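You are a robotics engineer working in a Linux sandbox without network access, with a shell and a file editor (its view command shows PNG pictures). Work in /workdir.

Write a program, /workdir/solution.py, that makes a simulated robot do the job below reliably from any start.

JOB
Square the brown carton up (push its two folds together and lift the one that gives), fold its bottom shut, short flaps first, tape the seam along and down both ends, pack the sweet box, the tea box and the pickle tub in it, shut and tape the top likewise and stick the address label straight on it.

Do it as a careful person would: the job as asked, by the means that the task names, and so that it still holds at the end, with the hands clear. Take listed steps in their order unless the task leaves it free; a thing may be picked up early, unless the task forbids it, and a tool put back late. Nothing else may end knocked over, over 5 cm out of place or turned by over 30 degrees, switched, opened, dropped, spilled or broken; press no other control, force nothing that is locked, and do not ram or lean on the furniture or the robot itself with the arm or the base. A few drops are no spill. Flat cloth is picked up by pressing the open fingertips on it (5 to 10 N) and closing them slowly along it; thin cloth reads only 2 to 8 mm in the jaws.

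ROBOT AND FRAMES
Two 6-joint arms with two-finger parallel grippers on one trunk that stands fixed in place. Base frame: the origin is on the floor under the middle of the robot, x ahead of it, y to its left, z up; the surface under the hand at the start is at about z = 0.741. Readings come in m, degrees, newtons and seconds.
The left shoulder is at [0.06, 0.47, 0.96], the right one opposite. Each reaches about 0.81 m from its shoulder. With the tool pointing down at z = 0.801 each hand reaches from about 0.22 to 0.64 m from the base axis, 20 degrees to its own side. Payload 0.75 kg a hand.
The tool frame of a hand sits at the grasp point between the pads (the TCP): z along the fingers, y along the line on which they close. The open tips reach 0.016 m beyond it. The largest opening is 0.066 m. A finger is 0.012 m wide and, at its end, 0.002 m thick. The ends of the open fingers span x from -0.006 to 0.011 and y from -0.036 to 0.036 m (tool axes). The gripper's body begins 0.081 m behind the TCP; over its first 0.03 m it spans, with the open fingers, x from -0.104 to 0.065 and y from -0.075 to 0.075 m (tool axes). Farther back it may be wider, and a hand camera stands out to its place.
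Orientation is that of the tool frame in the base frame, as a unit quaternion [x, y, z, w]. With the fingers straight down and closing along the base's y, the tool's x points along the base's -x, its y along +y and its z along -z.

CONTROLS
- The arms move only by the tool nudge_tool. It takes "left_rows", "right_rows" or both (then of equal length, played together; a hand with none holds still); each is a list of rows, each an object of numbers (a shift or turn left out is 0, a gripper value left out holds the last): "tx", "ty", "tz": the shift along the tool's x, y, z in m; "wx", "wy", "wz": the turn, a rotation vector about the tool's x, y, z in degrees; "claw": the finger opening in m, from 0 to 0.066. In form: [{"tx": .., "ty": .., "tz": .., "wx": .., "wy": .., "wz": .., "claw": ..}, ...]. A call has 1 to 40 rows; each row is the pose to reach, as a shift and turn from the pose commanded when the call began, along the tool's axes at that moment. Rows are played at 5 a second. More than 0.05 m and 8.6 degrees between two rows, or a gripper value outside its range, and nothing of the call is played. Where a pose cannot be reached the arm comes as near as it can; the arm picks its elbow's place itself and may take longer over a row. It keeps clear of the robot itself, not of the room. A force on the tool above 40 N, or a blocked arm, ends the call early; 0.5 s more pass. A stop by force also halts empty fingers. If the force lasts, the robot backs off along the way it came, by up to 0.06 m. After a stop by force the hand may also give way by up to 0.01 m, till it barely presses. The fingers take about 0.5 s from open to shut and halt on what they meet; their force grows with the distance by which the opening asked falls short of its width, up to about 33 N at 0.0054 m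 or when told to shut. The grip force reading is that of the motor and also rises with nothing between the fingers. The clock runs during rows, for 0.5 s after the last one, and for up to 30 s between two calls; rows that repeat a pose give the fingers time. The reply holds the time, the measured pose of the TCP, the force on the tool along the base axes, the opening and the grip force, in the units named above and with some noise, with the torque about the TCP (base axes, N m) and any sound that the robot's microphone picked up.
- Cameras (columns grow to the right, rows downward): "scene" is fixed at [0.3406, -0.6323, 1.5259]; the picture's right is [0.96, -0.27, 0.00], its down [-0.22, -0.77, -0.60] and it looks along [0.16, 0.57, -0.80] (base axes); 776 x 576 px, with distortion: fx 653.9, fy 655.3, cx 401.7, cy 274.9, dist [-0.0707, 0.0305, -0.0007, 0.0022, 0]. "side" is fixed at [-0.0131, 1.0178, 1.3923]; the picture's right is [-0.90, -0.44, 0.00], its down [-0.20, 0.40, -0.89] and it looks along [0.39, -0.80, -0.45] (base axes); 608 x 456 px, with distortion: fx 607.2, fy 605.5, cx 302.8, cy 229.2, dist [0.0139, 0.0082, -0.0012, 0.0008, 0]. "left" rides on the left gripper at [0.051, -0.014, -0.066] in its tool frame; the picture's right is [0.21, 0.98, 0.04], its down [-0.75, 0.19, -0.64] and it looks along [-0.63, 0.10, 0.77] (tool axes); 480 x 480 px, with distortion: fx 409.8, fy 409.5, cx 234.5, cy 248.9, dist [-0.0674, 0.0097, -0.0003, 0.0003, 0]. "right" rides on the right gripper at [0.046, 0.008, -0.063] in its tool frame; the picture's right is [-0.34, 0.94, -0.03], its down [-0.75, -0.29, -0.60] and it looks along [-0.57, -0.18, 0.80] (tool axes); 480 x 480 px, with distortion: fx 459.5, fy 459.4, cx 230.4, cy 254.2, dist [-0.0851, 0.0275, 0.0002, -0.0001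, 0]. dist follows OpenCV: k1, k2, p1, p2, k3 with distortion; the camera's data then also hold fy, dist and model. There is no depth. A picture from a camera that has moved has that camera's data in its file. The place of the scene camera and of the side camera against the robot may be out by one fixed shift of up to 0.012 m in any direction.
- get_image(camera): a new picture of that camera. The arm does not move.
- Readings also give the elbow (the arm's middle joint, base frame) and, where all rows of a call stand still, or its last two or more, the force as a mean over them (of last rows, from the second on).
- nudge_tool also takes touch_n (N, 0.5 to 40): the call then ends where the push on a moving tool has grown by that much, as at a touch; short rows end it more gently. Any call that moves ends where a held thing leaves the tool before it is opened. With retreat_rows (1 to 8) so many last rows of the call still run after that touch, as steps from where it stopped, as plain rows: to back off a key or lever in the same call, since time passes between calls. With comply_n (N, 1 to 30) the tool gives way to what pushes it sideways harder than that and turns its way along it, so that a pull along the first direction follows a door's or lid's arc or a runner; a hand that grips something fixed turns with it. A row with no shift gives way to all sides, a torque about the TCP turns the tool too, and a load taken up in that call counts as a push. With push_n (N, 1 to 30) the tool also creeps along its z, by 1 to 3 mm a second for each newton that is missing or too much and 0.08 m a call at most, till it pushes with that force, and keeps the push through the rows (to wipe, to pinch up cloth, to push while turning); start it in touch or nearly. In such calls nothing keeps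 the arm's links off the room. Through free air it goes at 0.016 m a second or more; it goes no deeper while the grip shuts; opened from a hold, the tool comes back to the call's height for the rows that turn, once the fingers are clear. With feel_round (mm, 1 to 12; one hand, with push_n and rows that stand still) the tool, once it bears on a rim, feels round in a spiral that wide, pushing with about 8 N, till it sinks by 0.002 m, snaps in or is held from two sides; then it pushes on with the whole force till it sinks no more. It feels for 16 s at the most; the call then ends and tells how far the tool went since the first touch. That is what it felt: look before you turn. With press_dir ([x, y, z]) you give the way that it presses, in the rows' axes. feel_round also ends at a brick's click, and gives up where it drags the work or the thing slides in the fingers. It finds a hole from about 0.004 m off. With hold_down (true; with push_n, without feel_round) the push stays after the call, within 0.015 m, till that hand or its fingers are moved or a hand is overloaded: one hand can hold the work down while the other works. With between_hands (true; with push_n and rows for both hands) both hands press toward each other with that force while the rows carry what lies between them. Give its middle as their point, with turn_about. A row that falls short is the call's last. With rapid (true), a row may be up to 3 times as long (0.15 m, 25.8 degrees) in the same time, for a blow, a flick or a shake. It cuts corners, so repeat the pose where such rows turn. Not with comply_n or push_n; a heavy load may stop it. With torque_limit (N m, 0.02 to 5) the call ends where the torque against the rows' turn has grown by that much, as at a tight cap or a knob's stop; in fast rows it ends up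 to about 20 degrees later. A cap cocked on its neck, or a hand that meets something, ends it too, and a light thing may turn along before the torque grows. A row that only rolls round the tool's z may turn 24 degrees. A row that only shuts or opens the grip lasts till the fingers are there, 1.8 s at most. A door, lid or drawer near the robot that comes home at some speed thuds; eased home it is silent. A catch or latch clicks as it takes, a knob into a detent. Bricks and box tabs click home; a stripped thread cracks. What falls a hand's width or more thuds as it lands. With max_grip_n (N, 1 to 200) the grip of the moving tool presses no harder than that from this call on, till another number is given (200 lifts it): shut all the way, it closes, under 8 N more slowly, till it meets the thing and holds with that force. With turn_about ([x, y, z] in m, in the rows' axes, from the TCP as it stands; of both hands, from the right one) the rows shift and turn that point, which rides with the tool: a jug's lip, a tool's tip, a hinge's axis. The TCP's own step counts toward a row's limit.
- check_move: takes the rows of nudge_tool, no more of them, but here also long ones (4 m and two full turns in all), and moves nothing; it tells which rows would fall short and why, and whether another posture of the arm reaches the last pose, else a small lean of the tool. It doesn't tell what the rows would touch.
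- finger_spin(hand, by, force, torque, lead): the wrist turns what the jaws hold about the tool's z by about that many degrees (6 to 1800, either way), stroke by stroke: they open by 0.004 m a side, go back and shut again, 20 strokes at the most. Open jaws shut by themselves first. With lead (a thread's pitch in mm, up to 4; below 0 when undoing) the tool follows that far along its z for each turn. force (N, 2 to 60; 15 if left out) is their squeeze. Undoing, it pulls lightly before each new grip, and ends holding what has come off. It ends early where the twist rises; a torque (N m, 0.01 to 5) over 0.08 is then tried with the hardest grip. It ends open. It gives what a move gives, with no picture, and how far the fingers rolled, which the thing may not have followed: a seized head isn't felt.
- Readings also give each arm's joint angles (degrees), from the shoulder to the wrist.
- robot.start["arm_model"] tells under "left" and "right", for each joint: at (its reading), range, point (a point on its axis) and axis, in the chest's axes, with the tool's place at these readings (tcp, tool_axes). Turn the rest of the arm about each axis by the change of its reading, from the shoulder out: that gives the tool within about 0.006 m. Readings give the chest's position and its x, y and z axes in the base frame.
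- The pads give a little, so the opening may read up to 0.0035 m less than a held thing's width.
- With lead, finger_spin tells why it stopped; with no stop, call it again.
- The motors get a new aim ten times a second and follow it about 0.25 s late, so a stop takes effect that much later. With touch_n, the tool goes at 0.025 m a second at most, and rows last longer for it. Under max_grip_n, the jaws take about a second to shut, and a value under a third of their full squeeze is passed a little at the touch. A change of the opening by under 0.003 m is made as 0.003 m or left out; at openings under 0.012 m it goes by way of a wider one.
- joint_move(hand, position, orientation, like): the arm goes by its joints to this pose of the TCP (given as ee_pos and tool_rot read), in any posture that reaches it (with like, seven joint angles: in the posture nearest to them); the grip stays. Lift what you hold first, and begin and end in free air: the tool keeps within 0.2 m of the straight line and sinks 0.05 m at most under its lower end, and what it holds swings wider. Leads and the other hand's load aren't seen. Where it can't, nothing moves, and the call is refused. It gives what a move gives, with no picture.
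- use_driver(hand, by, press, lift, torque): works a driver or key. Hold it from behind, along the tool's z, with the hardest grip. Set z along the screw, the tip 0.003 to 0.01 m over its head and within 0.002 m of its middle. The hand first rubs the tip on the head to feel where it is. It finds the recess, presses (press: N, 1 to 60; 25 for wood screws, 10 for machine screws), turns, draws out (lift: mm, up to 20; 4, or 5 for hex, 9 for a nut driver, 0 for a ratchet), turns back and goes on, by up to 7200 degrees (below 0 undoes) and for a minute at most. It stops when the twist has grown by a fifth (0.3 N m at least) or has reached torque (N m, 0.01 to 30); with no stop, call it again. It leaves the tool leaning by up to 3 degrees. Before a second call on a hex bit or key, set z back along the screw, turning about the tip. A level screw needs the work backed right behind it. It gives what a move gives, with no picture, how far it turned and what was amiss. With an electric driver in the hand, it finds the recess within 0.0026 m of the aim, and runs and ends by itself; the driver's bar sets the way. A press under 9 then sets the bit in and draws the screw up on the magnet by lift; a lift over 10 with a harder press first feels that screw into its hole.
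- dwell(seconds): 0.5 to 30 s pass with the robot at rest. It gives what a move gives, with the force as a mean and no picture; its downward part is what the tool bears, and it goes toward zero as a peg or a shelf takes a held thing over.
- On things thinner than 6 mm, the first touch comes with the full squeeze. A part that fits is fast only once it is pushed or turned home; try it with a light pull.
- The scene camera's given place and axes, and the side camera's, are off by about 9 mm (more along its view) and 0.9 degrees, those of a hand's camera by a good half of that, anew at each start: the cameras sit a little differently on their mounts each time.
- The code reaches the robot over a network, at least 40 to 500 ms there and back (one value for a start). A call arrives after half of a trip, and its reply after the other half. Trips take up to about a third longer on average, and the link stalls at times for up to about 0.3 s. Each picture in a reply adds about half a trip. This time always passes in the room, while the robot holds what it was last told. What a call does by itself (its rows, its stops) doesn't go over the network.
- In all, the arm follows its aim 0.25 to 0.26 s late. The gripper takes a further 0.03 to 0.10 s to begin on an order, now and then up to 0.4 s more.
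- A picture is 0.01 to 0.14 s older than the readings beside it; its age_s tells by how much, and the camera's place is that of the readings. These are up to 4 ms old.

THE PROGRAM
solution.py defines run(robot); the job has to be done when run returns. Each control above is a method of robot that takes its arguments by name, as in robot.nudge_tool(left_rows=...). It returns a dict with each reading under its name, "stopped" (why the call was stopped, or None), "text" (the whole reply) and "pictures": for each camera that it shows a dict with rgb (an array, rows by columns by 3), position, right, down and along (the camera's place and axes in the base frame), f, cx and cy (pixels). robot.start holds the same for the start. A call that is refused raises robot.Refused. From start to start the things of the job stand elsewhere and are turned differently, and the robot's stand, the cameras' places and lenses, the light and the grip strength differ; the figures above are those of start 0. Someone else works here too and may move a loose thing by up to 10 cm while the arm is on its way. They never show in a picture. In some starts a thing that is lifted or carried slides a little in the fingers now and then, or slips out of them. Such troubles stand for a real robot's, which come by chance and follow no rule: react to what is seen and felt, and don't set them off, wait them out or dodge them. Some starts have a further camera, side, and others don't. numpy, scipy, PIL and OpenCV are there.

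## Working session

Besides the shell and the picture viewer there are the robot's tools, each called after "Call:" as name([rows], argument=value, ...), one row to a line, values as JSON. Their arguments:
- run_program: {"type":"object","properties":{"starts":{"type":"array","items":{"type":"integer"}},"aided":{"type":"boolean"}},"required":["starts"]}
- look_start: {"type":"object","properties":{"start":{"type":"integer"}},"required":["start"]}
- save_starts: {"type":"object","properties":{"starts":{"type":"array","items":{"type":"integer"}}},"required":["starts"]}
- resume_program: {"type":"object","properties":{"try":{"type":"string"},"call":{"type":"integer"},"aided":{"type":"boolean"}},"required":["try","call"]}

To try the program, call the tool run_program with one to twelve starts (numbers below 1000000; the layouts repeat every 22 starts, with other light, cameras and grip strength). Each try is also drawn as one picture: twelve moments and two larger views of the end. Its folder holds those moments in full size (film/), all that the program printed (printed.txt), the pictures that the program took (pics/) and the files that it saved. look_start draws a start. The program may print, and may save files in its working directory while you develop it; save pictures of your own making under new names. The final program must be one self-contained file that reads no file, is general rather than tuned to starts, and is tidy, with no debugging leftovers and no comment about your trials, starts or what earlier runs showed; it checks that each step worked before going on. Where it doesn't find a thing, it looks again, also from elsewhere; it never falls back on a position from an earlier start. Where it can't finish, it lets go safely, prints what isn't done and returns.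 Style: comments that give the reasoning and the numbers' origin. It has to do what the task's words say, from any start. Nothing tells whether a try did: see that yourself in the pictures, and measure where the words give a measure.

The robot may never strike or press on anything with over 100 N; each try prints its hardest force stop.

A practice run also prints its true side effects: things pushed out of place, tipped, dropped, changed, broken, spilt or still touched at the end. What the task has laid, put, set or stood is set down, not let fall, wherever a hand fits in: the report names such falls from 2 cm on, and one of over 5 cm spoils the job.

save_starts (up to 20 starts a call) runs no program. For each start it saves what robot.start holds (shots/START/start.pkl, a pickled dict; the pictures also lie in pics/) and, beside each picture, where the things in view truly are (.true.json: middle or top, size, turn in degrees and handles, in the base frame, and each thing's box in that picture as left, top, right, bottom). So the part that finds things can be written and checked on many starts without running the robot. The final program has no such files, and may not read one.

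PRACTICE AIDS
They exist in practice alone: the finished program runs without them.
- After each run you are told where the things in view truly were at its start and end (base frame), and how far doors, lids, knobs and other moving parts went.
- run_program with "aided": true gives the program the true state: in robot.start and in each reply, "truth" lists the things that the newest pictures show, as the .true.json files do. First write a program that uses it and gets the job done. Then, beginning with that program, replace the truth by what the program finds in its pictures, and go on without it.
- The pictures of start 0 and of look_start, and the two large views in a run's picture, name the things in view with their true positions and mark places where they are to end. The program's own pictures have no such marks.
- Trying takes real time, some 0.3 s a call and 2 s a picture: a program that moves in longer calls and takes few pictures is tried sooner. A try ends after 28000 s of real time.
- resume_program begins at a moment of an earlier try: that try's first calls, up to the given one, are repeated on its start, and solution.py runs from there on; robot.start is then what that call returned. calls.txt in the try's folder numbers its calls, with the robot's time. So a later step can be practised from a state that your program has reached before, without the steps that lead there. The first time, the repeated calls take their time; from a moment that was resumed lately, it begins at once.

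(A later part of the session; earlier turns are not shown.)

Call:
run_program(starts=[424,425,426,427,428,429,430,431,432,433,448,444], aided=true)

```text
start 424: the program ran to its end; ended at 1063 s after 799 calls; force stops 0; side effects: parcel sweet was dropped, not set down; sweet box was let fall 10 cm into its place; pickle tub was let fall 4 cm into its place; picture: runs/112_start424/film.png
truly, at the start (base frame, m): brown carton middle [0.528, -0.147, 0.746], turned -73.0 degrees; sweet box middle [0.396, 0.002, 0.763], turned 3.0 degrees; brown carton inside top [0.485, -0.16, 0.823], turned -73.0 degrees; tea box middle [0.412, 0.262, 0.765], turned -173.0 degrees; pickle tub middle [0.303, 0.136, 0.767], turned -161.0 degrees; address label middle [0.582, 0.144, 0.82], turned -110.0 degrees; brown carton left bottom flap middle [0.438, -0.143, 0.753], turned to 0.0 degrees (shut 90.0, open 0.0); brown carton front bottom flap middle [0.443, -0.173, 0.746], turned to 0.0 degrees (shut 90.0, open 0.0); brown carton left wall middle [0.519, -0.118, 0.753], turned to 2.0 degrees (shut 90.0, open 0.0); brown carton back bottom flap middle [0.487, -0.316, 0.755], turned to 0.0 degrees (shut 90.0, open 0.0); label feeder middle [0.606, 0.135, 0.782], turned -110.0 degrees; brown carton right bottom flap middle [0.499, -0.344, 0.749], turned to -0.0 degrees (shut 90.0, open 0.0); brown carton left top flap middle [0.6, -0.093, 0.753], turned to 0.0 degrees (shut 90.0, open 0.0); brown carton back wall middle [0.571, -0.29, 0.755], turned to 178.0 degrees (shut 90.0, open 0.0); brown carton front top flap middle [0.613, -0.121, 0.746], turned to 0.0 degrees (shut 90.0, open 0.0); brown carton right wall middle [0.58, -0.319, 0.749], turned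 to 2.0 degrees (shut 90.0, open 0.0)
truly, at the end (base frame, m): brown carton middle [0.389, -0.085, 0.797], turned -174.0 degrees; sweet box middle [0.481, 0.545, 0.763], turned -99.0 degrees; brown carton inside top [0.38, -0.009, 0.752], turned -174.0 degrees; tea box middle [0.482, 0.295, 0.765], turned 158.0 degrees; pickle tub middle [0.237, 0.253, 0.767], turned 52.0 degrees; address label middle [0.582, 0.144, 0.82], turned -110.0 degrees; roti cloth middle [0.408, 0.438, 0.764], its own corners [[0.408, 0.492, 0.745], [0.442, 0.424, 0.745], [0.358, 0.36, 0.747], [0.353, 0.477, 0.771]], 18% lying open
truly, parts that move: brown carton left bottom flap turns from 90 (shut) to 0 (open) degrees: 0 at the start, 0 to 116.2 on the way, 89.9 at the end; brown carton front bottom flap turns from 90 (shut) to 0 (open) degrees: 0 at the start, -1.2 to 90.4 on the way, 90.2 at the end; brown carton left wall turns from 90 (shut) to 0 (open) degrees: 2 at the start, 2 to 135 on the way, 89 at the end; brown carton back bottom flap turns from 90 (shut) to 0 (open) degrees: 0 at the start, -17.5 to 91 on the way, 90.2 at the end; brown carton right bottom flap turns from 90 (shut) to 0 (open) degrees: -0 at the start, -0 to 103.2 on the way, 89.9 at the end; brown carton left top flap turns from 90 (shut) to 0 (open) degrees: 0 at the start, -1.5 to 0 on the way, -1.4 at the end; brown carton back wall turns from 90 (shut) to 0 (open) degrees: 178 at the start, 45 to 178 on the way, 91 at the end; brown carton front top flap turns from 90 (shut) to 0 (open) degrees: 0 at the start, -87.5 to 3.2 on the way, -44 at the end

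start 425: the program ran to its end; ended at 1194 s after 708 calls; force stops 0; side effects: none; picture: runs/112_start425/film.png
truly, at the start (base frame, m): brown carton middle [0.36, -0.242, 0.747], turned -69.0 degrees; sweet box middle [0.501, -0.094, 0.763], turned 16.0 degrees; brown carton inside top [0.318, -0.257, 0.823], turned -69.0 degrees; tea box middle [0.351, 0.102, 0.765], turned -169.0 degrees; pickle tub middle [0.323, 0.022, 0.767], turned -96.0 degrees; address label middle [0.506, 0.092, 0.82], turned -59.0 degrees; brown carton back wall middle [0.414, -0.382, 0.756], turned to 178.0 degrees (shut 90.0, open 0.0); brown carton back bottom flap middle [0.331, -0.413, 0.756], turned to 0.0 degrees (shut 90.0, open 0.0); brown carton right wall middle [0.424, -0.41, 0.749], turned to 2.0 degrees (shut 90.0, open 0.0); brown carton right bottom flap middle [0.345, -0.44, 0.749], turned to -0.0 degrees (shut 90.0, open 0.0); brown carton back top flap middle [0.497, -0.35, 0.756], turned to 0.0 degrees (shut 90.0, open 0.0); brown carton right top flap middle [0.504, -0.379, 0.749], turned to -0.0 degrees (shut 90.0, open 0.0); brown carton front bottom flap middle [0.277, -0.273, 0.747], turned to 0.0 degrees (shut 90.0, open 0.0); red tape gun middle [0.435, -0.594, 0.774], turned 2.0 degrees; brown carton left wall middle [0.349, -0.213, 0.753], turned to 2.0 degrees (shut 90.0, open 0.0); brown carton left bottom flap middle [0.27, -0.244, 0.753], turned to 0.0 degrees (shut 90.0, open 0.0)
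truly, at the end (base frame, m): brown carton middle [0.343, -0.147, 0.797], turned 154.0 degrees; sweet box middle [0.435, -0.114, 0.771], turned 68.0 degrees; brown carton inside top [0.376, -0.078, 0.753], turned 154.0 degrees; tea box middle [0.297, -0.069, 0.773], turned -115.0 degrees; pickle tub middle [0.361, -0.111, 0.77], turned -148.0 degrees; address label middle [0.393, -0.047, 0.851], turned -114.0 degrees; roti cloth middle [0.437, 0.401, 0.764], its own corners [[0.441, 0.444, 0.746], [0.469, 0.381, 0.746], [0.377, 0.33, 0.748], [0.395, 0.445, 0.776]], 17% lying open; red tape gun middle [0.446, -0.601, 0.774], turned 10.0 degrees
truly, parts that move: brown carton back wall turns from 90 (shut) to 0 (open) degrees: 178 at the start, 45 to 178 on the way, 91.4 at the end; brown carton back bottom flap turns from 90 (shut) to 0 (open) degrees: 0 at the start, -17.6 to 91 on the way, 90 at the end; brown carton right wall turns from 90 (shut) to 0 (open) degrees: 2 at the start, 2 to 135 on the way, 88.6 at the end; brown carton right bottom flap turns from 90 (shut) to 0 (open) degrees: -0 at the start, -0 to 103.3 on the way, 89.7 at the end; brown carton back top flap turns from 90 (shut) to 0 (open) degrees: 0 at the start, -90.1 to 91 on the way, 90.3 at the end; brown carton right top flap turns from 90 (shut) to 0 (open) degrees: -0 at the start, -0 to 115.4 on the way, 90 at the end; brown carton front bottom flap turns from 90 (shut) to 0 (open) degrees: 0 at the start, -1.4 to 90.4 on the way, 90 at the end; brown carton left wall turns from 90 (shut) to 0 (open) degrees: 2 at the start, 2 to 135 on the way, 88.6 at the end

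start 426: the program ran to its end; ended at 974 s after 609 calls; force stops 0; side effects: parcel sweet was dropped, not set down; sweet box was let fall 6 cm into its place; picture: runs/112_start426/film.png
truly, at the start (base frame, m): brown carton middle [0.351, -0.248, 0.743], turned -106.0 degrees; sweet box middle [0.34, 0.116, 0.759], turned 96.0 degrees; brown carton inside top [0.308, -0.235, 0.82], turned -106.0 degrees; tea box middle [0.413, 0.008, 0.761], turned 146.0 degrees; pickle tub middle [0.288, -0.042, 0.764], turned -104.0 degrees; address label middle [0.539, -0.07, 0.817], turned -96.0 degrees; leaflet middle [0.577, -0.415, 0.874], turned -99.0 degrees; brown carton back top flap middle [0.395, -0.416, 0.752], turned to 0.0 degrees (shut 90.0, open 0.0); brown carton right top flap middle [0.383, -0.444, 0.746], turned to -0.0 degrees (shut 90.0, open 0.0); brown carton back wall middle [0.31, -0.392, 0.752], turned to 178.0 degrees (shut 90.0, open 0.0); brown carton front top flap middle [0.436, -0.272, 0.743], turned to 0.0 degrees (shut 90.0, open 0.0); brown carton right wall middle [0.301, -0.421, 0.746], turned to 2.0 degrees (shut 90.0, open 0.0); brown carton left top flap middle [0.441, -0.242, 0.75], turned to 0.0 degrees (shut 90.0, open 0.0); brown carton left bottom flap middle [0.278, -0.195, 0.75], turned to 0.0 degrees (shut 90.0, open 0.0); brown carton left wall middle [0.359, -0.219, 0.75], turned to 2.0 degrees (shut 90.0, open 0.0); brown carton back bottom flap middle [0.224, -0.367, 0.752], turned to 0.0 degrees (shut 90.0, open 0.0)
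truly, at the end (base frame, m): brown carton middle [0.349, -0.031, 0.794], turned 171.0 degrees; sweet box middle [0.424, 0.367, 0.759], turned 67.0 degrees; brown carton inside top [0.361, 0.045, 0.749], turned 171.0 degrees; tea box middle [0.594, 0.158, 0.761], turned 150.0 degrees; pickle tub middle [0.389, 0.512, 0.764], turned 27.0 degrees; address label middle [0.539, -0.07, 0.817], turned -96.0 degrees; brown carton back top flap middle [0.375, 0.147, 0.872], turned to -43.3 degrees (shut 90.0, open 0.0); leaflet middle [0.578, -0.415, 0.874], turned -99.0 degrees
truly, parts that move: brown carton back top flap turns from 90 (shut) to 0 (open) degrees: 0 at the start, -86.3 to 3.9 on the way, -43.3 at the end; brown carton right top flap turns from 90 (shut) to 0 (open) degrees: -0 at the start, -0.1 to 0.5 on the way, 0 at the end; brown carton back wall turns from 90 (shut) to 0 (open) degrees: 178 at the start, 45 to 178 on the way, 91.2 at the end; brown carton front top flap turns from 90 (shut) to 0 (open) degrees: 0 at the start, -90.1 to 2.5 on the way, -45.3 at the end; brown carton right wall turns from 90 (shut) to 0 (open) degrees: 2 at the start, 2 to 135 on the way, 88.8 at the end; brown carton left top flap turns from 90 (shut) to 0 (open) degrees: 0 at the start, 0 to 0.3 on the way, 0.2 at the end; brown carton left bottom flap turns from 90 (shut) to 0 (open) degrees: 0 at the start, 0 to 115.7 on the way, 89.9 at the end; brown carton left wall turns from 90 (shut) to 0 (open) degrees: 2 at the start, 2 to 135 on the way, 88.8 at the end

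start 427: the program ran to its end; ended at 1383 s after 655 calls; force stops 0; side effects: none; picture: runs/112_start427/film.png
truly, at the start (base frame, m): brown carton middle [0.508, -0.109, 0.735], turned -87.0 degrees; sweet box middle [0.395, 0.14, 0.751], turned 94.0 degrees; brown carton inside top [0.464, -0.111, 0.811], turned -87.0 degrees; tea box middle [0.48, 0.126, 0.753], turned 64.0 degrees; pickle tub middle [0.46, 0.28, 0.755], turned -17.0 degrees; address label middle [0.644, 0.199, 0.808], turned -82.0 degrees; brown carton left bottom flap middle [0.422, -0.084, 0.741], turned to 0.0 degrees (shut 90.0, open 0.0); brown carton front bottom flap middle [0.42, -0.114, 0.735], turned to 0.0 degrees (shut 90.0, open 0.0); brown carton back bottom flap middle [0.428, -0.264, 0.744], turned to 0.0 degrees (shut 90.0, open 0.0); brown carton right bottom flap middle [0.433, -0.293, 0.737], turned to -0.0 degrees (shut 90.0, open 0.0); brown carton left wall middle [0.507, -0.079, 0.741], turned to 2.0 degrees (shut 90.0, open 0.0); brown carton back wall middle [0.517, -0.259, 0.744], turned to 178.0 degrees (shut 90.0, open 0.0); brown carton right wall middle [0.518, -0.289, 0.737], turned to 2.0 degrees (shut 90.0, open 0.0); brown carton left top flap middle [0.592, -0.074, 0.741], turned to 0.0 degrees (shut 90.0, open 0.0); brown carton front top flap middle [0.597, -0.104, 0.735], turned to 0.0 degrees (shut 90.0, open 0.0); brown carton back top flap middle [0.605, -0.254, 0.744], turned to 0.0 degrees (shut 90.0, open 0.0)
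truly, at the end (base frame, m): brown carton middle [0.406, -0.113, 0.785], turned 146.0 degrees; sweet box middle [0.489, -0.105, 0.758], turned 51.0 degrees; brown carton inside top [0.449, -0.05, 0.741], turned 146.0 degrees; tea box middle [0.37, -0.034, 0.76], turned 65.0 degrees; pickle tub middle [0.434, -0.069, 0.758], turned -64.0 degrees; address label middle [0.468, -0.024, 0.838], turned -123.0 degrees
truly, parts that move: brown carton left bottom flap turns from 90 (shut) to 0 (open) degrees: 0 at the start, -0.8 to 117.4 on the way, 89.7 at the end; brown carton front bottom flap turns from 90 (shut) to 0 (open) degrees: 0 at the start, -1.7 to 90.4 on the way, 90 at the end; brown carton back bottom flap turns from 90 (shut) to 0 (open) degrees: 0 at the start, -22.2 to 90.5 on the way, 90 at the end; brown carton right bottom flap turns from 90 (shut) to 0 (open) degrees: -0 at the start, -0 to 111.2 on the way, 89.7 at the end; brown carton left wall turns from 90 (shut) to 0 (open) degrees: 2 at the start, 2 to 135 on the way, 87.5 at the end; brown carton back wall turns from 90 (shut) to 0 (open) degrees: 178 at the start, 45 to 178 on the way, 92.5 at the end; brown carton right wall turns from 90 (shut) to 0 (open) degrees: 2 at the start, 2 to 135 on the way, 87.5 at the end; brown carton left top flap turns from 90 (shut) to 0 (open) degrees: 0 at the start, -1.4 to 103.4 on the way, 90 at the end

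start 428: the program ran to its end; ended at 1074 s after 654 calls; force stops 0; side effects: none; picture: runs/112_start428/film.png
truly, at the start (base frame, m): sweet box middle [0.347, 0.195, 0.767], turned 82.0 degrees; brown carton inside top [0.398, -0.139, 0.826], turned -70.0 degrees; tea box middle [0.506, 0.201, 0.769], turned -98.0 degrees; pickle tub middle [0.495, 0.109, 0.769], turned -91.0 degrees; address label middle [0.652, 0.166, 0.823], turned -78.0 degrees; brown carton left bottom flap middle [0.35, -0.125, 0.756], turned to 0.0 degrees (shut 90.0, open 0.0); brown carton front bottom flap middle [0.356, -0.154, 0.75], turned to 0.0 degrees (shut 90.0, open 0.0); brown carton left wall middle [0.43, -0.096, 0.756], turned to 2.0 degrees (shut 90.0, open 0.0); brown carton left top flap middle [0.51, -0.067, 0.756], turned to 0.0 degrees (shut 90.0, open 0.0); brown carton front top flap middle [0.524, -0.094, 0.75], turned to 0.0 degrees (shut 90.0, open 0.0); brown carton back bottom flap middle [0.407, -0.295, 0.759], turned to 0.0 degrees (shut 90.0, open 0.0); roti cloth middle [0.454, 0.511, 0.767], its own corners [[0.451, 0.555, 0.749], [0.489, 0.497, 0.749], [0.406, 0.432, 0.751], [0.406, 0.549, 0.779]], 17% lying open; brown carton back wall middle [0.491, -0.265, 0.759], turned to 178.0 degrees (shut 90.0, open 0.0); brown carton right bottom flap middle [0.421, -0.322, 0.752], turned to -0.0 degrees (shut 90.0, open 0.0); brown carton right wall middle [0.501, -0.293, 0.752], turned to 2.0 degrees (shut 90.0, open 0.0); brown carton back top flap middle [0.575, -0.235, 0.759], turned to 0.0 degrees (shut 90.0, open 0.0)
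truly, at the end (base frame, m): brown carton middle [0.411, -0.11, 0.8], turned 146.0 degrees; sweet box middle [0.501, -0.099, 0.774], turned 57.0 degrees; brown carton inside top [0.454, -0.046, 0.756], turned 146.0 degrees; tea box middle [0.374, -0.024, 0.776], turned -123.0 degrees; pickle tub middle [0.431, -0.075, 0.773], turned -169.0 degrees; address label middle [0.474, -0.021, 0.853], turned -124.0 degrees; roti cloth middle [0.454, 0.511, 0.767], its own corners [[0.451, 0.555, 0.749], [0.489, 0.497, 0.749], [0.406, 0.432, 0.751], [0.406, 0.549, 0.779]], 17% lying open
truly, parts that move: brown carton left bottom flap turns from 90 (shut) to 0 (open) degrees: 0 at the start, -0.1 to 116.8 on the way, 89.7 at the end; brown carton front bottom flap turns from 90 (shut) to 0 (open) degrees: 0 at the start, -1.1 to 90.6 on the way, 90 at the end; brown carton left wall turns from 90 (shut) to 0 (open) degrees: 2 at the start, 2 to 135 on the way, 87.5 at the end; brown carton left top flap turns from 90 (shut) to 0 (open) degrees: 0 at the start, -1.5 to 104.9 on the way, 90 at the end; brown carton front top flap turns from 90 (shut) to 0 (open) degrees: 0 at the start, -92.1 to 90.4 on the way, 90.2 at the end; brown carton back bottom flap turns from 90 (shut) to 0 (open) degrees: 0 at the start, -23.2 to 90.7 on the way, 90 at the end; brown carton back wall turns from 90 (shut) to 0 (open) degrees: 178 at the start, 45 to 178 on the way, 92.5 at the end; brown carton right bottom flap turns from 90 (shut) to 0 (open) degrees: -0 at the start, -0 to 102 on the way, 89.7 at the end

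start 429: the program ran to its end; ended at 1290 s after 686 calls; force stops 0; side effects: none; picture: runs/112_start429/film.png
truly, at the start (base frame, m): brown carton middle [0.301, -0.249, 0.745], turned -80.0 degrees; sweet box middle [0.328, 0.031, 0.76], turned -95.0 degrees; brown carton inside top [0.258, -0.256, 0.821], turned -80.0 degrees; tea box middle [0.39, -0.083, 0.762], turned -127.0 degrees; pickle tub middle [0.402, 0.139, 0.764], turned 158.0 degrees; address label middle [0.588, -0.056, 0.818], turned -94.0 degrees; leaflet middle [0.679, -0.404, 0.876], turned -109.0 degrees; brown carton back top flap middle [0.414, -0.381, 0.754], turned to 0.0 degrees (shut 90.0, open 0.0); brown carton back wall middle [0.327, -0.396, 0.754], turned to 178.0 degrees (shut 90.0, open 0.0); red tape gun middle [0.311, -0.605, 0.772], turned -43.0 degrees; brown carton left wall middle [0.296, -0.219, 0.751], turned to 2.0 degrees (shut 90.0, open 0.0); brown carton left top flap middle [0.38, -0.205, 0.751], turned to 0.0 degrees (shut 90.0, open 0.0); brown carton left bottom flap middle [0.213, -0.233, 0.751], turned to 0.0 degrees (shut 90.0, open 0.0); brown carton back bottom flap middle [0.239, -0.411, 0.754], turned to 0.0 degrees (shut 90.0, open 0.0); brown carton front top flap middle [0.389, -0.234, 0.745], turned to 0.0 degrees (shut 90.0, open 0.0); brown carton front bottom flap middle [0.214, -0.263, 0.745], turned to 0.0 degrees (shut 90.0, open 0.0)
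truly, at the end (base frame, m): brown carton middle [0.314, -0.155, 0.795], turned 139.0 degrees; sweet box middle [0.403, -0.151, 0.767], turned -127.0 degrees; brown carton inside top [0.364, -0.097, 0.751], turned 139.0 degrees; tea box middle [0.29, -0.069, 0.769], turned -130.0 degrees; pickle tub middle [0.339, -0.12, 0.768], turned -160.0 degrees; address label middle [0.386, -0.074, 0.848], turned -130.0 degrees; red tape gun middle [0.325, -0.611, 0.772], turned -44.0 degrees
truly, parts that move: brown carton back top flap turns from 90 (shut) to 0 (open) degrees: 0 at the start, -90.2 to 90.5 on the way, 90.3 at the end; brown carton back wall turns from 90 (shut) to 0 (open) degrees: 178 at the start, 45 to 178 on the way, 92.5 at the end; brown carton left wall turns from 90 (shut) to 0 (open) degrees: 2 at the start, 2 to 135 on the way, 87.5 at the end; brown carton left top flap turns from 90 (shut) to 0 (open) degrees: 0 at the start, -1.5 to 102.8 on the way, 90 at the end; brown carton left bottom flap turns from 90 (shut) to 0 (open) degrees: 0 at the start, 0 to 114.9 on the way, 89.7 at the end; brown carton back bottom flap turns from 90 (shut) to 0 (open) degrees: 0 at the start, -31.7 to 90.5 on the way, 90 at the end; brown carton front top flap turns from 90 (shut) to 0 (open) degrees: 0 at the start, -88.9 to 90.3 on the way, 90.2 at the end; brown carton front bottom flap turns from 90 (shut) to 0 (open) degrees: 0 at the start, -1.2 to 90.3 on the way, 90 at the end

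start 430: the program ran to its end; ended at 2452 s after 1656 calls; force stops 0; side effects: none; picture: runs/112_start430/film.png
truly, at the start (base frame, m): brown carton middle [0.521, -0.136, 0.739], turned -100.0 degrees; sweet box middle [0.503, 0.224, 0.755], turned 170.0 degrees; brown carton inside top [0.477, -0.128, 0.816], turned -100.0 degrees; tea box middle [0.677, 0.255, 0.757], turned -166.0 degrees; pickle tub middle [0.443, 0.086, 0.758], turned -101.0 degrees; address label middle [0.617, 0.14, 0.813], turned -81.0 degrees; brown carton left bottom flap middle [0.443, -0.092, 0.746], turned to 0.0 degrees (shut 90.0, open 0.0); brown carton front bottom flap middle [0.434, -0.121, 0.739], turned to 0.0 degrees (shut 90.0, open 0.0); brown carton back bottom flap middle [0.409, -0.269, 0.748], turned to 0.0 degrees (shut 90.0, open 0.0); brown carton right bottom flap middle [0.407, -0.299, 0.742], turned to -0.0 degrees (shut 90.0, open 0.0); brown carton left wall middle [0.526, -0.106, 0.746], turned to 2.0 degrees (shut 90.0, open 0.0); brown carton back wall middle [0.496, -0.284, 0.748], turned to 178.0 degrees (shut 90.0, open 0.0); brown carton right wall middle [0.491, -0.314, 0.742], turned to 2.0 degrees (shut 90.0, open 0.0); brown carton left top flap middle [0.61, -0.121, 0.746], turned to 0.0 degrees (shut 90.0, open 0.0); roti cloth middle [0.558, 0.517, 0.756], its own corners [[0.564, 0.561, 0.738], [0.588, 0.496, 0.738], [0.494, 0.45, 0.74], [0.518, 0.564, 0.768]], 17% lying open; brown carton front top flap middle [0.609, -0.151, 0.739], turned to 0.0 degrees (shut 90.0, open 0.0)
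truly, at the end (base frame, m): sweet box middle [0.468, 0.019, 0.762], turned 39.0 degrees; brown carton inside top [0.436, 0.081, 0.745], turned 130.0 degrees; pickle tub middle [0.417, 0.064, 0.761], turned -93.0 degrees; address label middle [0.617, 0.14, 0.813], turned -81.0 degrees
truly, parts that move: brown carton left bottom flap turns from 90 (shut) to 0 (open) degrees: 0 at the start, 0 to 116.1 on the way, 89.7 at the end; brown carton front bottom flap turns from 90 (shut) to 0 (open) degrees: 0 at the start, -1.7 to 90.4 on the way, 90 at the end; brown carton back bottom flap turns from 90 (shut) to 0 (open) degrees: 0 at the start, -21.3 to 90.4 on the way, 90 at the end; brown carton right bottom flap turns from 90 (shut) to 0 (open) degrees: -0 at the start, -0 to 108.1 on the way, 89.7 at the end; brown carton left wall turns from 90 (shut) to 0 (open) degrees: 2 at the start, 2 to 135 on the way, 87.4 at the end; brown carton back wall turns from 90 (shut) to 0 (open) degrees: 178 at the start, 45 to 178 on the way, 92.6 at the end; brown carton right wall turns from 90 (shut) to 0 (open) degrees: 2 at the start, 2 to 135 on the way, 87.4 at the end; brown carton left top flap turns from 90 (shut) to 0 (open) degrees: 0 at the start, -1.4 to 105 on the way, 90 at the end

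start 431: the program ran to its end; ended at 1249 s after 616 calls; force stops 0; side effects: none; picture: runs/112_start431/film.png
truly, at the start (base frame, m): brown carton middle [0.505, -0.108, 0.742], turned -94.0 degrees; sweet box middle [0.43, 0.239, 0.759], turned 173.0 degrees; brown carton inside top [0.461, -0.105, 0.819], turned -94.0 degrees; tea box middle [0.557, 0.237, 0.761], turned 132.0 degrees; pickle tub middle [0.412, 0.088, 0.762], turned -8.0 degrees; address label middle [0.638, 0.138, 0.816], turned -94.0 degrees; brown carton front bottom flap middle [0.416, -0.102, 0.742], turned to 0.0 degrees (shut 90.0, open 0.0); brown carton left bottom flap middle [0.423, -0.072, 0.749], turned to 0.0 degrees (shut 90.0, open 0.0); brown carton back bottom flap middle [0.406, -0.251, 0.751], turned to 0.0 degrees (shut 90.0, open 0.0); brown carton left wall middle [0.507, -0.078, 0.749], turned to 2.0 degrees (shut 90.0, open 0.0); brown carton right bottom flap middle [0.407, -0.281, 0.745], turned to -0.0 degrees (shut 90.0, open 0.0); brown carton back wall middle [0.494, -0.257, 0.751], turned to 178.0 degrees (shut 90.0, open 0.0); brown carton right wall middle [0.492, -0.288, 0.745], turned to 2.0 degrees (shut 90.0, open 0.0); brown carton left top flap middle [0.592, -0.084, 0.749], turned to 0.0 degrees (shut 90.0, open 0.0); brown carton front top flap middle [0.594, -0.114, 0.742], turned to 0.0 degrees (shut 90.0, open 0.0); brown carton back top flap middle [0.583, -0.264, 0.751], turned to 0.0 degrees (shut 90.0, open 0.0)
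truly, at the end (base frame, m): brown carton middle [0.421, -0.108, 0.793], turned 148.0 degrees; sweet box middle [0.51, -0.094, 0.766], turned -125.0 degrees; brown carton inside top [0.462, -0.043, 0.748], turned 148.0 degrees; tea box middle [0.382, -0.028, 0.768], turned 65.0 degrees; pickle tub middle [0.447, -0.065, 0.765], turned -6.0 degrees; address label middle [0.478, -0.016, 0.845], turned -121.0 degrees
truly, parts that move: brown carton front bottom flap turns from 90 (shut) to 0 (open) degrees: 0 at the start, -0.7 to 90.4 on the way, 90 at the end; brown carton left bottom flap turns from 90 (shut) to 0 (open) degrees: 0 at the start, -0.5 to 116.4 on the way, 89.7 at the end; brown carton back bottom flap turns from 90 (shut) to 0 (open) degrees: 0 at the start, -21.9 to 90.9 on the way, 90 at the end; brown carton left wall turns from 90 (shut) to 0 (open) degrees: 2 at the start, 2 to 135 on the way, 88.2 at the end; brown carton right bottom flap turns from 90 (shut) to 0 (open) degrees: -0 at the start, -0 to 103.5 on the way, 89.7 at the end; brown carton back wall turns from 90 (shut) to 0 (open) degrees: 178 at the start, 45 to 178 on the way, 91.8 at the end; brown carton right wall turns from 90 (shut) to 0 (open) degrees: 2 at the start, 2 to 135 on the way, 88.2 at the end; brown carton left top flap turns from 90 (shut) to 0 (open) degrees: 0 at the start, -1.5 to 105.1 on the way, 90 at the end

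start 432: the program ran to its end; ended at 1056 s after 638 calls; force stops 0; side effects: none; picture: runs/112_start432/film.png
truly, at the start (base frame, m): brown carton middle [0.468, -0.073, 0.74], turned -71.0 degrees; sweet box middle [0.409, 0.272, 0.756], turned -59.0 degrees; brown carton inside top [0.426, -0.087, 0.817], turned -71.0 degrees; tea box middle [0.335, 0.146, 0.758], turned 60.0 degrees; pickle tub middle [0.299, -0.058, 0.761], turned -97.0 degrees; address label middle [0.572, 0.173, 0.813], turned -74.0 degrees; brown carton left bottom flap middle [0.378, -0.071, 0.746], turned to 0.0 degrees (shut 90.0, open 0.0); brown carton front bottom flap middle [0.384, -0.101, 0.74], turned to 0.0 degrees (shut 90.0, open 0.0); brown carton left wall middle [0.459, -0.044, 0.746], turned to 2.0 degrees (shut 90.0, open 0.0); brown carton back bottom flap middle [0.432, -0.243, 0.749], turned to 0.0 degrees (shut 90.0, open 0.0); label feeder middle [0.597, 0.181, 0.776], turned -74.0 degrees; brown carton right bottom flap middle [0.445, -0.27, 0.743], turned to -0.0 degrees (shut 90.0, open 0.0); brown carton back wall middle [0.516, -0.215, 0.749], turned to 178.0 degrees (shut 90.0, open 0.0); brown carton left top flap middle [0.539, -0.017, 0.746], turned to 0.0 degrees (shut 90.0, open 0.0); brown carton front top flap middle [0.553, -0.044, 0.74], turned to 0.0 degrees (shut 90.0, open 0.0); brown carton right wall middle [0.526, -0.244, 0.743], turned to 2.0 degrees (shut 90.0, open 0.0)
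truly, at the end (base frame, m): brown carton middle [0.37, -0.112, 0.791], turned 156.0 degrees; sweet box middle [0.458, -0.08, 0.763], turned -109.0 degrees; brown carton inside top [0.402, -0.042, 0.746], turned 156.0 degrees; tea box middle [0.324, -0.037, 0.765], turned 69.0 degrees; pickle tub middle [0.386, -0.075, 0.764], turned -127.0 degrees; address label middle [0.418, -0.014, 0.843], turned -114.0 degrees; roti cloth middle [0.438, 0.481, 0.757], its own corners [[0.44, 0.525, 0.739], [0.471, 0.463, 0.739], [0.381, 0.408, 0.741], [0.395, 0.524, 0.769]], 17% lying open
truly, parts that move: brown carton left bottom flap turns from 90 (shut) to 0 (open) degrees: 0 at the start, 0 to 116 on the way, 89.7 at the end; brown carton front bottom flap turns from 90 (shut) to 0 (open) degrees: 0 at the start, -1.6 to 90.4 on the way, 90 at the end; brown carton left wall turns from 90 (shut) to 0 (open) degrees: 2 at the start, 2 to 135 on the way, 88.5 at the end; brown carton back bottom flap turns from 90 (shut) to 0 (open) degrees: 0 at the start, -21.7 to 90.9 on the way, 90 at the end; brown carton right bottom flap turns from 90 (shut) to 0 (open) degrees: -0 at the start, -0 to 102.1 on the way, 89.7 at the end; brown carton back wall turns from 90 (shut) to 0 (open) degrees: 178 at the start, 45 to 178 on the way, 91.5 at the end; brown carton left top flap turns from 90 (shut) to 0 (open) degrees: 0 at the start, -1.5 to 104.3 on the way, 90 at the end; brown carton front top flap turns from 90 (shut) to 0 (open) degrees: 0 at the start, -88.7 to 90.4 on the way, 90.2 at the end

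start 433: the program ran to its end; ended at 1116 s after 655 calls; force stops 0; side effects: none; picture: runs/112_start433/film.png
truly, at the start (base frame, m): brown carton middle [0.351, -0.146, 0.735], turned -84.0 degrees; sweet box middle [0.375, 0.042, 0.752], turned -143.0 degrees; brown carton inside top [0.307, -0.15, 0.811], turned -84.0 degrees; tea box middle [0.327, 0.159, 0.754], turned -35.0 degrees; pickle tub middle [0.533, 0.236, 0.754], turned 150.0 degrees; address label middle [0.486, 0.125, 0.808], turned -105.0 degrees; brown carton left wall middle [0.348, -0.116, 0.741], turned to 2.0 degrees (shut 90.0, open 0.0); brown carton back wall middle [0.367, -0.295, 0.744], turned to 178.0 degrees (shut 90.0, open 0.0); brown carton front top flap middle [0.44, -0.136, 0.735], turned to 0.0 degrees (shut 90.0, open 0.0); brown carton left top flap middle [0.433, -0.107, 0.741], turned to 0.0 degrees (shut 90.0, open 0.0); brown carton back top flap middle [0.455, -0.286, 0.744], turned to 0.0 degrees (shut 90.0, open 0.0); brown carton left bottom flap middle [0.264, -0.124, 0.741], turned to 0.0 degrees (shut 90.0, open 0.0); brown carton front bottom flap middle [0.263, -0.155, 0.735], turned to 0.0 degrees (shut 90.0, open 0.0); label feeder middle [0.511, 0.119, 0.77], turned -105.0 degrees; brown carton back bottom flap middle [0.278, -0.304, 0.744], turned to 0.0 degrees (shut 90.0, open 0.0); red tape gun middle [0.432, -0.483, 0.762], turned 13.0 degrees
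truly, at the end (base frame, m): brown carton middle [0.363, -0.113, 0.785], turned 155.0 degrees; sweet box middle [0.457, -0.085, 0.759], turned 67.0 degrees; tea box middle [0.322, -0.022, 0.761], turned 68.0 degrees; pickle tub middle [0.382, -0.073, 0.757], turned 113.0 degrees; address label middle [0.412, -0.014, 0.838], turned -114.0 degrees; red tape gun middle [0.439, -0.474, 0.762], turned 26.0 degrees
truly, parts that move: brown carton left wall turns from 90 (shut) to 0 (open) degrees: 2 at the start, 2 to 135 on the way, 88.3 at the end; brown carton back wall turns from 90 (shut) to 0 (open) degrees: 178 at the start, 45 to 178 on the way, 91.7 at the end; brown carton front top flap turns from 90 (shut) to 0 (open) degrees: 0 at the start, -86.9 to 90.4 on the way, 90.2 at the end; brown carton left top flap turns from 90 (shut) to 0 (open) degrees: 0 at the start, -1.5 to 105.5 on the way, 90 at the end; brown carton back top flap turns from 90 (shut) to 0 (open) degrees: 0 at the start, -88.5 to 90.7 on the way, 90.3 at the end; brown carton left bottom flap turns from 90 (shut) to 0 (open) degrees: 0 at the start, -0.8 to 116.6 on the way, 89.7 at the end; brown carton front bottom flap turns from 90 (shut) to 0 (open) degrees: 0 at the start, -1.4 to 90.4 on the way, 90 at the end; brown carton back bottom flap turns from 90 (shut) to 0 (open) degrees: 0 at the start, -24 to 90.9 on the way, 90 at the end

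start 448: the program ran to its end; ended at 1205 s after 733 calls; force stops 0; side effects: none; picture: runs/112_start448/film.png
truly, at the start (base frame, m): brown carton middle [0.351, -0.248, 0.743], turned -106.0 degrees; sweet box middle [0.34, 0.116, 0.759], turned 96.0 degrees; brown carton inside top [0.308, -0.235, 0.82], turned -106.0 degrees; tea box middle [0.413, 0.008, 0.761], turned 146.0 degrees; pickle tub middle [0.288, -0.042, 0.764], turned -104.0 degrees; address label middle [0.539, -0.07, 0.817], turned -96.0 degrees; brown carton back wall middle [0.31, -0.392, 0.752], turned to 178.0 degrees (shut 90.0, open 0.0); brown carton back top flap middle [0.395, -0.416, 0.752], turned to 0.0 degrees (shut 90.0, open 0.0); brown carton front top flap middle [0.436, -0.272, 0.743], turned to 0.0 degrees (shut 90.0, open 0.0); brown carton left wall middle [0.359, -0.219, 0.75], turned to 2.0 degrees (shut 90.0, open 0.0); brown carton left top flap middle [0.441, -0.242, 0.75], turned to 0.0 degrees (shut 90.0, open 0.0); brown carton right wall middle [0.301, -0.421, 0.746], turned to 2.0 degrees (shut 90.0, open 0.0); brown carton right top flap middle [0.383, -0.444, 0.746], turned to -0.0 degrees (shut 90.0, open 0.0); brown carton left bottom flap middle [0.278, -0.195, 0.75], turned to 0.0 degrees (shut 90.0, open 0.0); leaflet middle [0.577, -0.415, 0.874], turned -99.0 degrees; brown carton back bottom flap middle [0.224, -0.367, 0.752], turned to 0.0 degrees (shut 90.0, open 0.0)
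truly, at the end (base frame, m): brown carton middle [0.281, -0.171, 0.794], turned 132.0 degrees; sweet box middle [0.374, -0.175, 0.766], turned 42.0 degrees; brown carton inside top [0.337, -0.12, 0.749], turned 132.0 degrees; tea box middle [0.264, -0.085, 0.768], turned 46.0 degrees; pickle tub middle [0.312, -0.138, 0.768], turned -120.0 degrees; address label middle [0.358, -0.098, 0.846], turned -136.0 degrees; leaflet middle [0.577, -0.415, 0.874], turned -99.0 degrees; brown carton left top flap middle [0.383, -0.17, 0.841], turned to 90.0 degrees (shut 90.0, open 0.0); brown carton front top flap middle [0.309, -0.146, 0.844], turned to 90.2 degrees (shut 90.0, open 0.0)
truly, parts that move: brown carton back wall turns from 90 (shut) to 0 (open) degrees: 178 at the start, 45 to 178 on the way, 90.8 at the end; brown carton back top flap turns from 90 (shut) to 0 (open) degrees: 0 at the start, -84.9 to 91 on the way, 90.3 at the end; brown carton front top flap turns from 90 (shut) to 0 (open) degrees: 0 at the start, -88.9 to 90.4 on the way, 90.2 at the end; brown carton left wall turns from 90 (shut) to 0 (open) degrees: 2 at the start, 2 to 135 on the way, 89.2 at the end; brown carton left top flap turns from 90 (shut) to 0 (open) degrees: 0 at the start, -3.2 to 106.3 on the way, 90 at the end; brown carton right wall turns from 90 (shut) to 0 (open) degrees: 2 at the start, 2 to 135 on the way, 89.2 at the end; brown carton right top flap turns from 90 (shut) to 0 (open) degrees: -0 at the start, -1.1 to 116.5 on the way, 90 at the end; brown carton left bottom flap turns from 90 (shut) to 0 (open) degrees: 0 at the start, -0.1 to 116.1 on the way, 89.7 at the end

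start 444: the program ran to its end; ended at 1287 s after 691 calls; force stops 0; side effects: none; picture: runs/112_start444/film.png
truly, at the start (base frame, m): brown carton middle [0.538, -0.137, 0.746], turned -122.0 degrees; sweet box middle [0.375, 0.117, 0.762], turned -48.0 degrees; brown carton inside top [0.5, -0.113, 0.823], turned -122.0 degrees; tea box middle [0.613, 0.035, 0.764], turned 155.0 degrees; pickle tub middle [0.493, 0.08, 0.766], turned 138.0 degrees; address label middle [0.533, 0.231, 0.82], turned -112.0 degrees; brown carton back bottom flap middle [0.383, -0.217, 0.755], turned to 0.0 degrees (shut 90.0, open 0.0); brown carton right bottom flap middle [0.37, -0.245, 0.749], turned to -0.0 degrees (shut 90.0, open 0.0); brown carton front bottom flap middle [0.462, -0.09, 0.746], turned to 0.0 degrees (shut 90.0, open 0.0); brown carton left bottom flap middle [0.482, -0.066, 0.753], turned to 0.0 degrees (shut 90.0, open 0.0); brown carton back wall middle [0.458, -0.264, 0.755], turned to 178.0 degrees (shut 90.0, open 0.0); label feeder middle [0.557, 0.221, 0.782], turned -112.0 degrees; brown carton right wall middle [0.442, -0.29, 0.749], turned to 2.0 degrees (shut 90.0, open 0.0); brown carton left wall middle [0.554, -0.111, 0.753], turned to 2.0 degrees (shut 90.0, open 0.0); brown carton back top flap middle [0.534, -0.311, 0.755], turned to 0.0 degrees (shut 90.0, open 0.0); brown carton right top flap middle [0.514, -0.335, 0.749], turned to -0.0 degrees (shut 90.0, open 0.0)
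truly, at the end (base frame, m): brown carton middle [0.417, -0.11, 0.797], turned 146.0 degrees; sweet box middle [0.509, -0.094, 0.771], turned -126.0 degrees; brown carton inside top [0.46, -0.045, 0.754], turned 146.0 degrees; tea box middle [0.381, -0.031, 0.772], turned -119.0 degrees; pickle tub middle [0.444, -0.065, 0.769], turned 104.0 degrees; address label middle [0.477, -0.022, 0.852], turned -124.0 degrees
truly, parts that move: brown carton back bottom flap turns from 90 (shut) to 0 (open) degrees: 0 at the start, -14.5 to 90.7 on the way, 88.9 at the end; brown carton right bottom flap turns from 90 (shut) to 0 (open) degrees: -0 at the start, -0 to 102.9 on the way, 89.6 at the end; brown carton front bottom flap turns from 90 (shut) to 0 (open) degrees: 0 at the start, -0.7 to 90.4 on the way, 88.8 at the end; brown carton left bottom flap turns from 90 (shut) to 0 (open) degrees: 0 at the start, -0.8 to 116.3 on the way, 89.6 at the end; brown carton back wall turns from 90 (shut) to 0 (open) degrees: 178 at the start, 45 to 178 on the way, 91.1 at the end; brown carton right wall turns from 90 (shut) to 0 (open) degrees: 2 at the start, 2 to 135 on the way, 88.9 at the end; brown carton left wall turns from 90 (shut) to 0 (open) degrees: 2 at the start, 2 to 135 on the way, 88.9 at the end; brown carton back top flap turns from 90 (shut) to 0 (open) degrees: 0 at the start, -84.5 to 90.7 on the way, 90.3 at the end
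```

```bash
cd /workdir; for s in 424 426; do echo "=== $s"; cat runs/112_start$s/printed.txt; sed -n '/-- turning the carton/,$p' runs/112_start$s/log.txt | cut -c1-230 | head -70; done
```

```text
=== 424
-- turning the carton over
track #464 v3 0s share 0.60 moved [1,1,2] 1 corner 90 flaps [] | ERR [2,2,1] 0.4 true corner 89 tilt 0 flaps []
== CK s10 #464 t=734.3
-- spreading its top flaps
track #482 v3 1s share 0.63 moved [-1,0,-1] 0 corner 90 flaps [-46,-44] | ERR [2,1,0] 0.1 true corner 89 tilt 0 flaps [-46,-44]
== CK s11 #482 t=766.2
-- packing the sweet box
share 489 pink 1.0 39 49 
TEXT 496 ['stopped (left hand): the held thing left the tool; the commanded pose is now the measured one']
PRINT 496 the sweet box slipped out of the hand; trying again | put_in ['(high, over, low), _ = body.begin(packing(lid, good, place, [dip]))']
spot #505 sweet box False
spot #510 sweet box False
spot #514 sweet box False
spot #518 sweet box False
spot #522 sweet box False
spot #526 sweet box False
spot #530 sweet box False
spot #534 sweet box False
spot #538 sweet box False
spot #542 sweet box False
spot #546 sweet box False
spot #550 sweet box False
confirm #553 sweet box False
spot #558 sweet box False
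spot #563 sweet box False
spot #567 sweet box False
spot #571 sweet box False
spot #575 sweet box False
spot #579 sweet box False
spot #583 sweet box False
spot #587 sweet box False
spot #591 sweet box False
spot #595 sweet box False
spot #599 sweet box False
spot #603 sweet box False
PRINT 603 Trouble with packing the sweet box: the sweet box is nowhere to be seen | pack>persist>put_in>take>approach ['bench.seek(thing, arm)']
track #612 v3 5s share 0.66 moved [0,0,-1] -0 corner 90 flaps [-44,-46,-2,2] | ERR [2,1,0] -0.1 true corner 89 tilt 0 flaps [-44,-46,-1,1]
confirm #616 sweet box False
spot #621 sweet box False
spot #626 sweet box False
spot #630 sweet box False
spot #634 sweet box False
spot #638 sweet box False
spot #642 sweet box False
spot #646 sweet box False
spot #650 sweet box False
spot #654 sweet box False
spot #658 sweet box False
spot #662 sweet box False
spot #666 sweet box False
PRINT 666 Trouble with packing the sweet box: the sweet box is nowhere to be seen | pack>persist>put_in>take>approach ['bench.seek(thing, arm)']
track #675 v3 5s share 0.63 moved [0,0,0] 0 corner 90 flaps [-44,-46,-2,2] | ERR [1,1,0] -0.0 true corner 89 tilt 0 flaps [-44,-46,-1,1]
confirm #679 sweet box False
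spot #684 sweet box False
spot #689 sweet box False
spot #693 sweet box False
spot #697 sweet box False
spot #701 sweet box False
spot #705 sweet box False
spot #709 sweet box False
spot #713 sweet box False
spot #717 sweet box False
spot #721 sweet box False
spot #725 sweet box False
spot #729 sweet box False
PRINT 729 Trouble with packing the sweet box: the sweet box is nowhere to be seen | pack>persist>put_in>take>approach ['bench.seek(thing, arm)']
track #738 v3 6s share 0.64 moved [0,0,0] -0 corner 90 flaps [-44,-46,-2,2] | ERR [2,1,0] -0.1 true corner 89 tilt 0 flaps [-44,-46,-1,1]
confirm #742 sweet box False
spot #747 sweet box False
spot #752 sweet box False
=== 426
-- turning the carton over
track #518 v3 0s share 0.41 moved [5,3,2] 0 corner 90 flaps [] | ERR [3,2,1] 0.2 true corner 89 tilt 0 flaps []
== CK s10 #518 t=845.6
-- spreading its top flaps
track #536 v3 1s share 0.61 moved [-3,1,-2] 0 corner 90 flaps [-43,-46] | ERR [2,1,0] -0.1 true corner 89 tilt 0 flaps [-43,-45]
== CK s11 #536 t=878.2
-- packing the sweet box
confirm #540 sweet box True ERR [6,-2] 2
share 543 pink 1.0 48 49 
TEXT 551 ['stopped (left hand): the held thing left the tool; the commanded pose is now the measured one']
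PRINT 551 the sweet box slipped out of the hand; trying again | put_in ['(high, over, low), _ = body.begin(packing(lid, good, place, [dip]))']
spot #560 sweet box True ERR [5,0] 0
share 561 pink 0.02 49 49 False
spot #565 sweet box True ERR [4,-1] 0
WHY the left arm finds no room for its move
WHY left opt6 f1 gap -0.020 to counter at 3/4 p=[426,370,773]
PRINT 565 Trouble with packing the sweet box: the left arm finds no room for its move | pack>persist>put_in>take>approach ['way, = body.begin(move())']
track #574 v3 6s share 0.67 moved [1,0,0] 0 corner 90 flaps [-46,-44,-1,2] | ERR [2,1,0] 0.4 true corner 89 tilt 0 flaps [-45,-43,0,0]
spot #579 sweet box True ERR [4,-1] 0
WHY the left arm finds no room for its move
WHY left opt6 f1 gap -0.020 to counter at 3/4 p=[425,370,773]
PRINT 579 Trouble with packing the sweet box: the left arm finds no room for its move | pack>persist>put_in>take>approach ['way, = body.begin(move())']
track #588 v3 5s share 0.67 moved [0,0,0] -0 corner 90 flaps [-46,-44,-1,2] | ERR [2,2,0] 0.4 true corner 89 tilt 0 flaps [-45,-43,0,0]
WHY the left arm finds no room for its move
WHY left opt6 f1 gap -0.020 to counter at 3/4 p=[425,370,773]
PRINT 593 Trouble with packing the sweet box: the left arm finds no room for its move | pack>persist>put_in>take>approach ['way, = body.begin(move())']
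track #602 v3 5s share 0.67 moved [0,0,0] -0 corner 90 flaps [-46,-44,-1,2] | ERR [2,1,0] 0.4 true corner 89 tilt 0 flaps [-45,-43,0,0]
spot #607 sweet box True ERR [4,-1] 0
WHY the left arm finds no room for its move
WHY left opt6 f1 gap -0.020 to counter at 3/4 p=[425,370,773]
PRINT 607 Trouble with packing the sweet box: the left arm finds no room for its move | pack>persist>put_in>take>approach ['way, = body.begin(move())']
EXC gave up
real 2005
```

```bash
cd /workdir && for s in 425 427 428 429 430 431 432 433 444 448; do echo "=== $s"; cat runs/112_start$s/printed.txt; done
```

```text
=== 425
=== 427
=== 428
=== 429
=== 430
=== 431
=== 432
=== 433
=== 444
=== 448
```

```bash
cd /workdir && for s in 424 425 426 427 428 429 431 432 433 444 448; do echo "=== $s"; grep "PRINT\|EXC" runs/112_start$s/log.txt | head -3 | cut -c1-200; done; echo == 430; grep "PRINT\|EXC\|^--" runs/112_start430/log.txt | cut -c1-220; ls runs/112_start424/p | sed -n '/^48/,/^53/p' | tr '\n' ' '; ls runs/112_start426/p | sed -n '/^54/,/^57/p' | tr '\n' ' '
```

```text
=== 424
PRINT 165 the pickle tub slipped out of the hand; trying again | take ['body.move(arm, [over, above])']
PRINT 496 the sweet box slipped out of the hand; trying again | put_in ['(high, over, low), _ = body.begin(packing(lid, good, place, [dip]))']
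PRINT 603 Trouble with packing the sweet box: the sweet box is nowhere to be seen | pack>persist>put_in>take>approach ['bench.seek(thing, arm)']
=== 425
=== 426
PRINT 551 the sweet box slipped out of the hand; trying again | put_in ['(high, over, low), _ = body.begin(packing(lid, good, place, [dip]))']
PRINT 565 Trouble with packing the sweet box: the left arm finds no room for its move | pack>persist>put_in>take>approach ['way, = body.begin(move())']
PRINT 579 Trouble with packing the sweet box: the left arm finds no room for its move | pack>persist>put_in>take>approach ['way, = body.begin(move())']
=== 427
PRINT 78 the sweet box slipped out of the hand; trying again | take ['body.move(arm, [over, above])']
=== 428
=== 429
=== 431
=== 432
PRINT 97 the pickle tub slipped out of the hand; trying again | take ['body.move(arm, [over, above])']
=== 433
=== 444
PRINT 120 the pickle tub slipped out of the hand; trying again | take ['body.move(arm, [over, above])']
PRINT 318 the tape gun slipped out of the hand; trying again | lay_strip>take_gun ['body.move(right, over, step=.015)']
=== 448
== 430
-- finding the things
-- planning where to work
-- making room
-- opening the carton
-- squaring it up
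-- setting it in place
-- shutting the bottom
-- taping the bottom
-- seeing that there is still room
-- turning the carton over
-- spreading its top flaps
-- packing the sweet box
-- packing the tea box
-- packing the pickle tub
-- setting it in place again
-- shutting the top
-- taping the top
PRINT 599 the tape gun slipped out of the hand; trying again | return_gun>put_back ['self.body.begin(Move(arm.hand, arm.width, [(0, [over, low])], touches=']
PRINT 714 the fingers came down on the tape gun; trying again | return_gun>take_gun>right_gun>grasp ["raise Missed(f'the fingers came down on the {thing.name}')"]
PRINT 768 the fingers came down on the tape gun; trying again | return_gun>take_gun>right_gun>grasp ["raise Missed(f'the fingers came down on the {thing.name}')"]
PRINT 879 the fingers came down on the tape gun; trying again | lay_strip>persist>return_gun>take_gun>right_gun>grasp ["raise Missed(f'the fingers came down on the {thing.name}')"]
PRINT 975 the fingers came down on the tape gun; trying again | lay_strip>take_gun>right_gun>grasp ["raise Missed(f'the fingers came down on the {thing.name}')"]
PRINT 999 Trouble with taping the top: the left hand does not hold both long flaps down | tape>persist>lay_strip>regain_hold>span>check_hold ["raise Failed('the left hand does not hold both long flaps down')"]
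PRINT 1038 the fingers came down on the tape gun; trying again | lay_strip>take_gun>right_gun>grasp ["raise Missed(f'the fingers came down on the {thing.name}')"]
PRINT 1084 the fingers came down on the tape gun; trying again | lay_strip>take_gun>right_gun>grasp ["raise Missed(f'the fingers came down on the {thing.name}')"]
PRINT 1143 the fingers came down on the tape gun; trying again | lay_strip>take_gun>right_gun>grasp ["raise Missed(f'the fingers came down on the {thing.name}')"]
PRINT 1210 Trouble with taping the top: the fingers came down on the tape gun | tape>persist>lay_strip>take_gun>right_gun>grasp ["raise Missed(f'the fingers came down on the {thing.name}')"]
PRINT 1252 the fingers came down on the tape gun; trying again | lay_strip>take_gun>right_gun>grasp ["raise Missed(f'the fingers came down on the {thing.name}')"]
PRINT 1306 the fingers came down on the tape gun; trying again | lay_strip>take_gun>right_gun>grasp ["raise Missed(f'the fingers came down on the {thing.name}')"]
PRINT 1348 the fingers came down on the tape gun; trying again | lay_strip>take_gun>right_gun>grasp ["raise Missed(f'the fingers came down on the {thing.name}')"]
PRINT 1400 Trouble with taping the top: the jaws missed the tape gun | tape>persist>lay_strip>take_gun>right_gun>grasp ["raise Missed(f'the jaws missed the {thing.name}')"]
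PRINT 1451 the fingers came down on the tape gun; trying again | lay_strip>take_gun>right_gun>grasp ["raise Missed(f'the fingers came down on the {thing.name}')"]
PRINT 1547 the fingers came down on the tape gun; trying again | lay_strip>take_gun>right_gun>grasp ["raise Missed(f'the fingers came down on the {thing.name}')"]
PRINT 1597 the fingers came down on the tape gun; trying again | lay_strip>take_gun>right_gun>grasp ["raise Missed(f'the fingers came down on the {thing.name}')"]
PRINT 1644 Trouble with taping the top: the fingers came down on the tape gun | tape>persist>lay_strip>take_gun>right_gun>grasp ["raise Missed(f'the fingers came down on the {thing.name}')"]
EXC gave up
481_right.png 482_scene.png 486_left.png 489_left.png 504_left.png 505_scene.png 509_left.png 510_scene.png 513_left.png 514_scene.png 517_left.png 518_scene.png 521_left.png 522_scene.png 525_left.png 526_scene.png 529_left.png 530_scene.png 540_left.png 543_left.png 559_left.png 560_scene.png 561_scene.png 564_left.png 565_scene.png 570_left.png 
```

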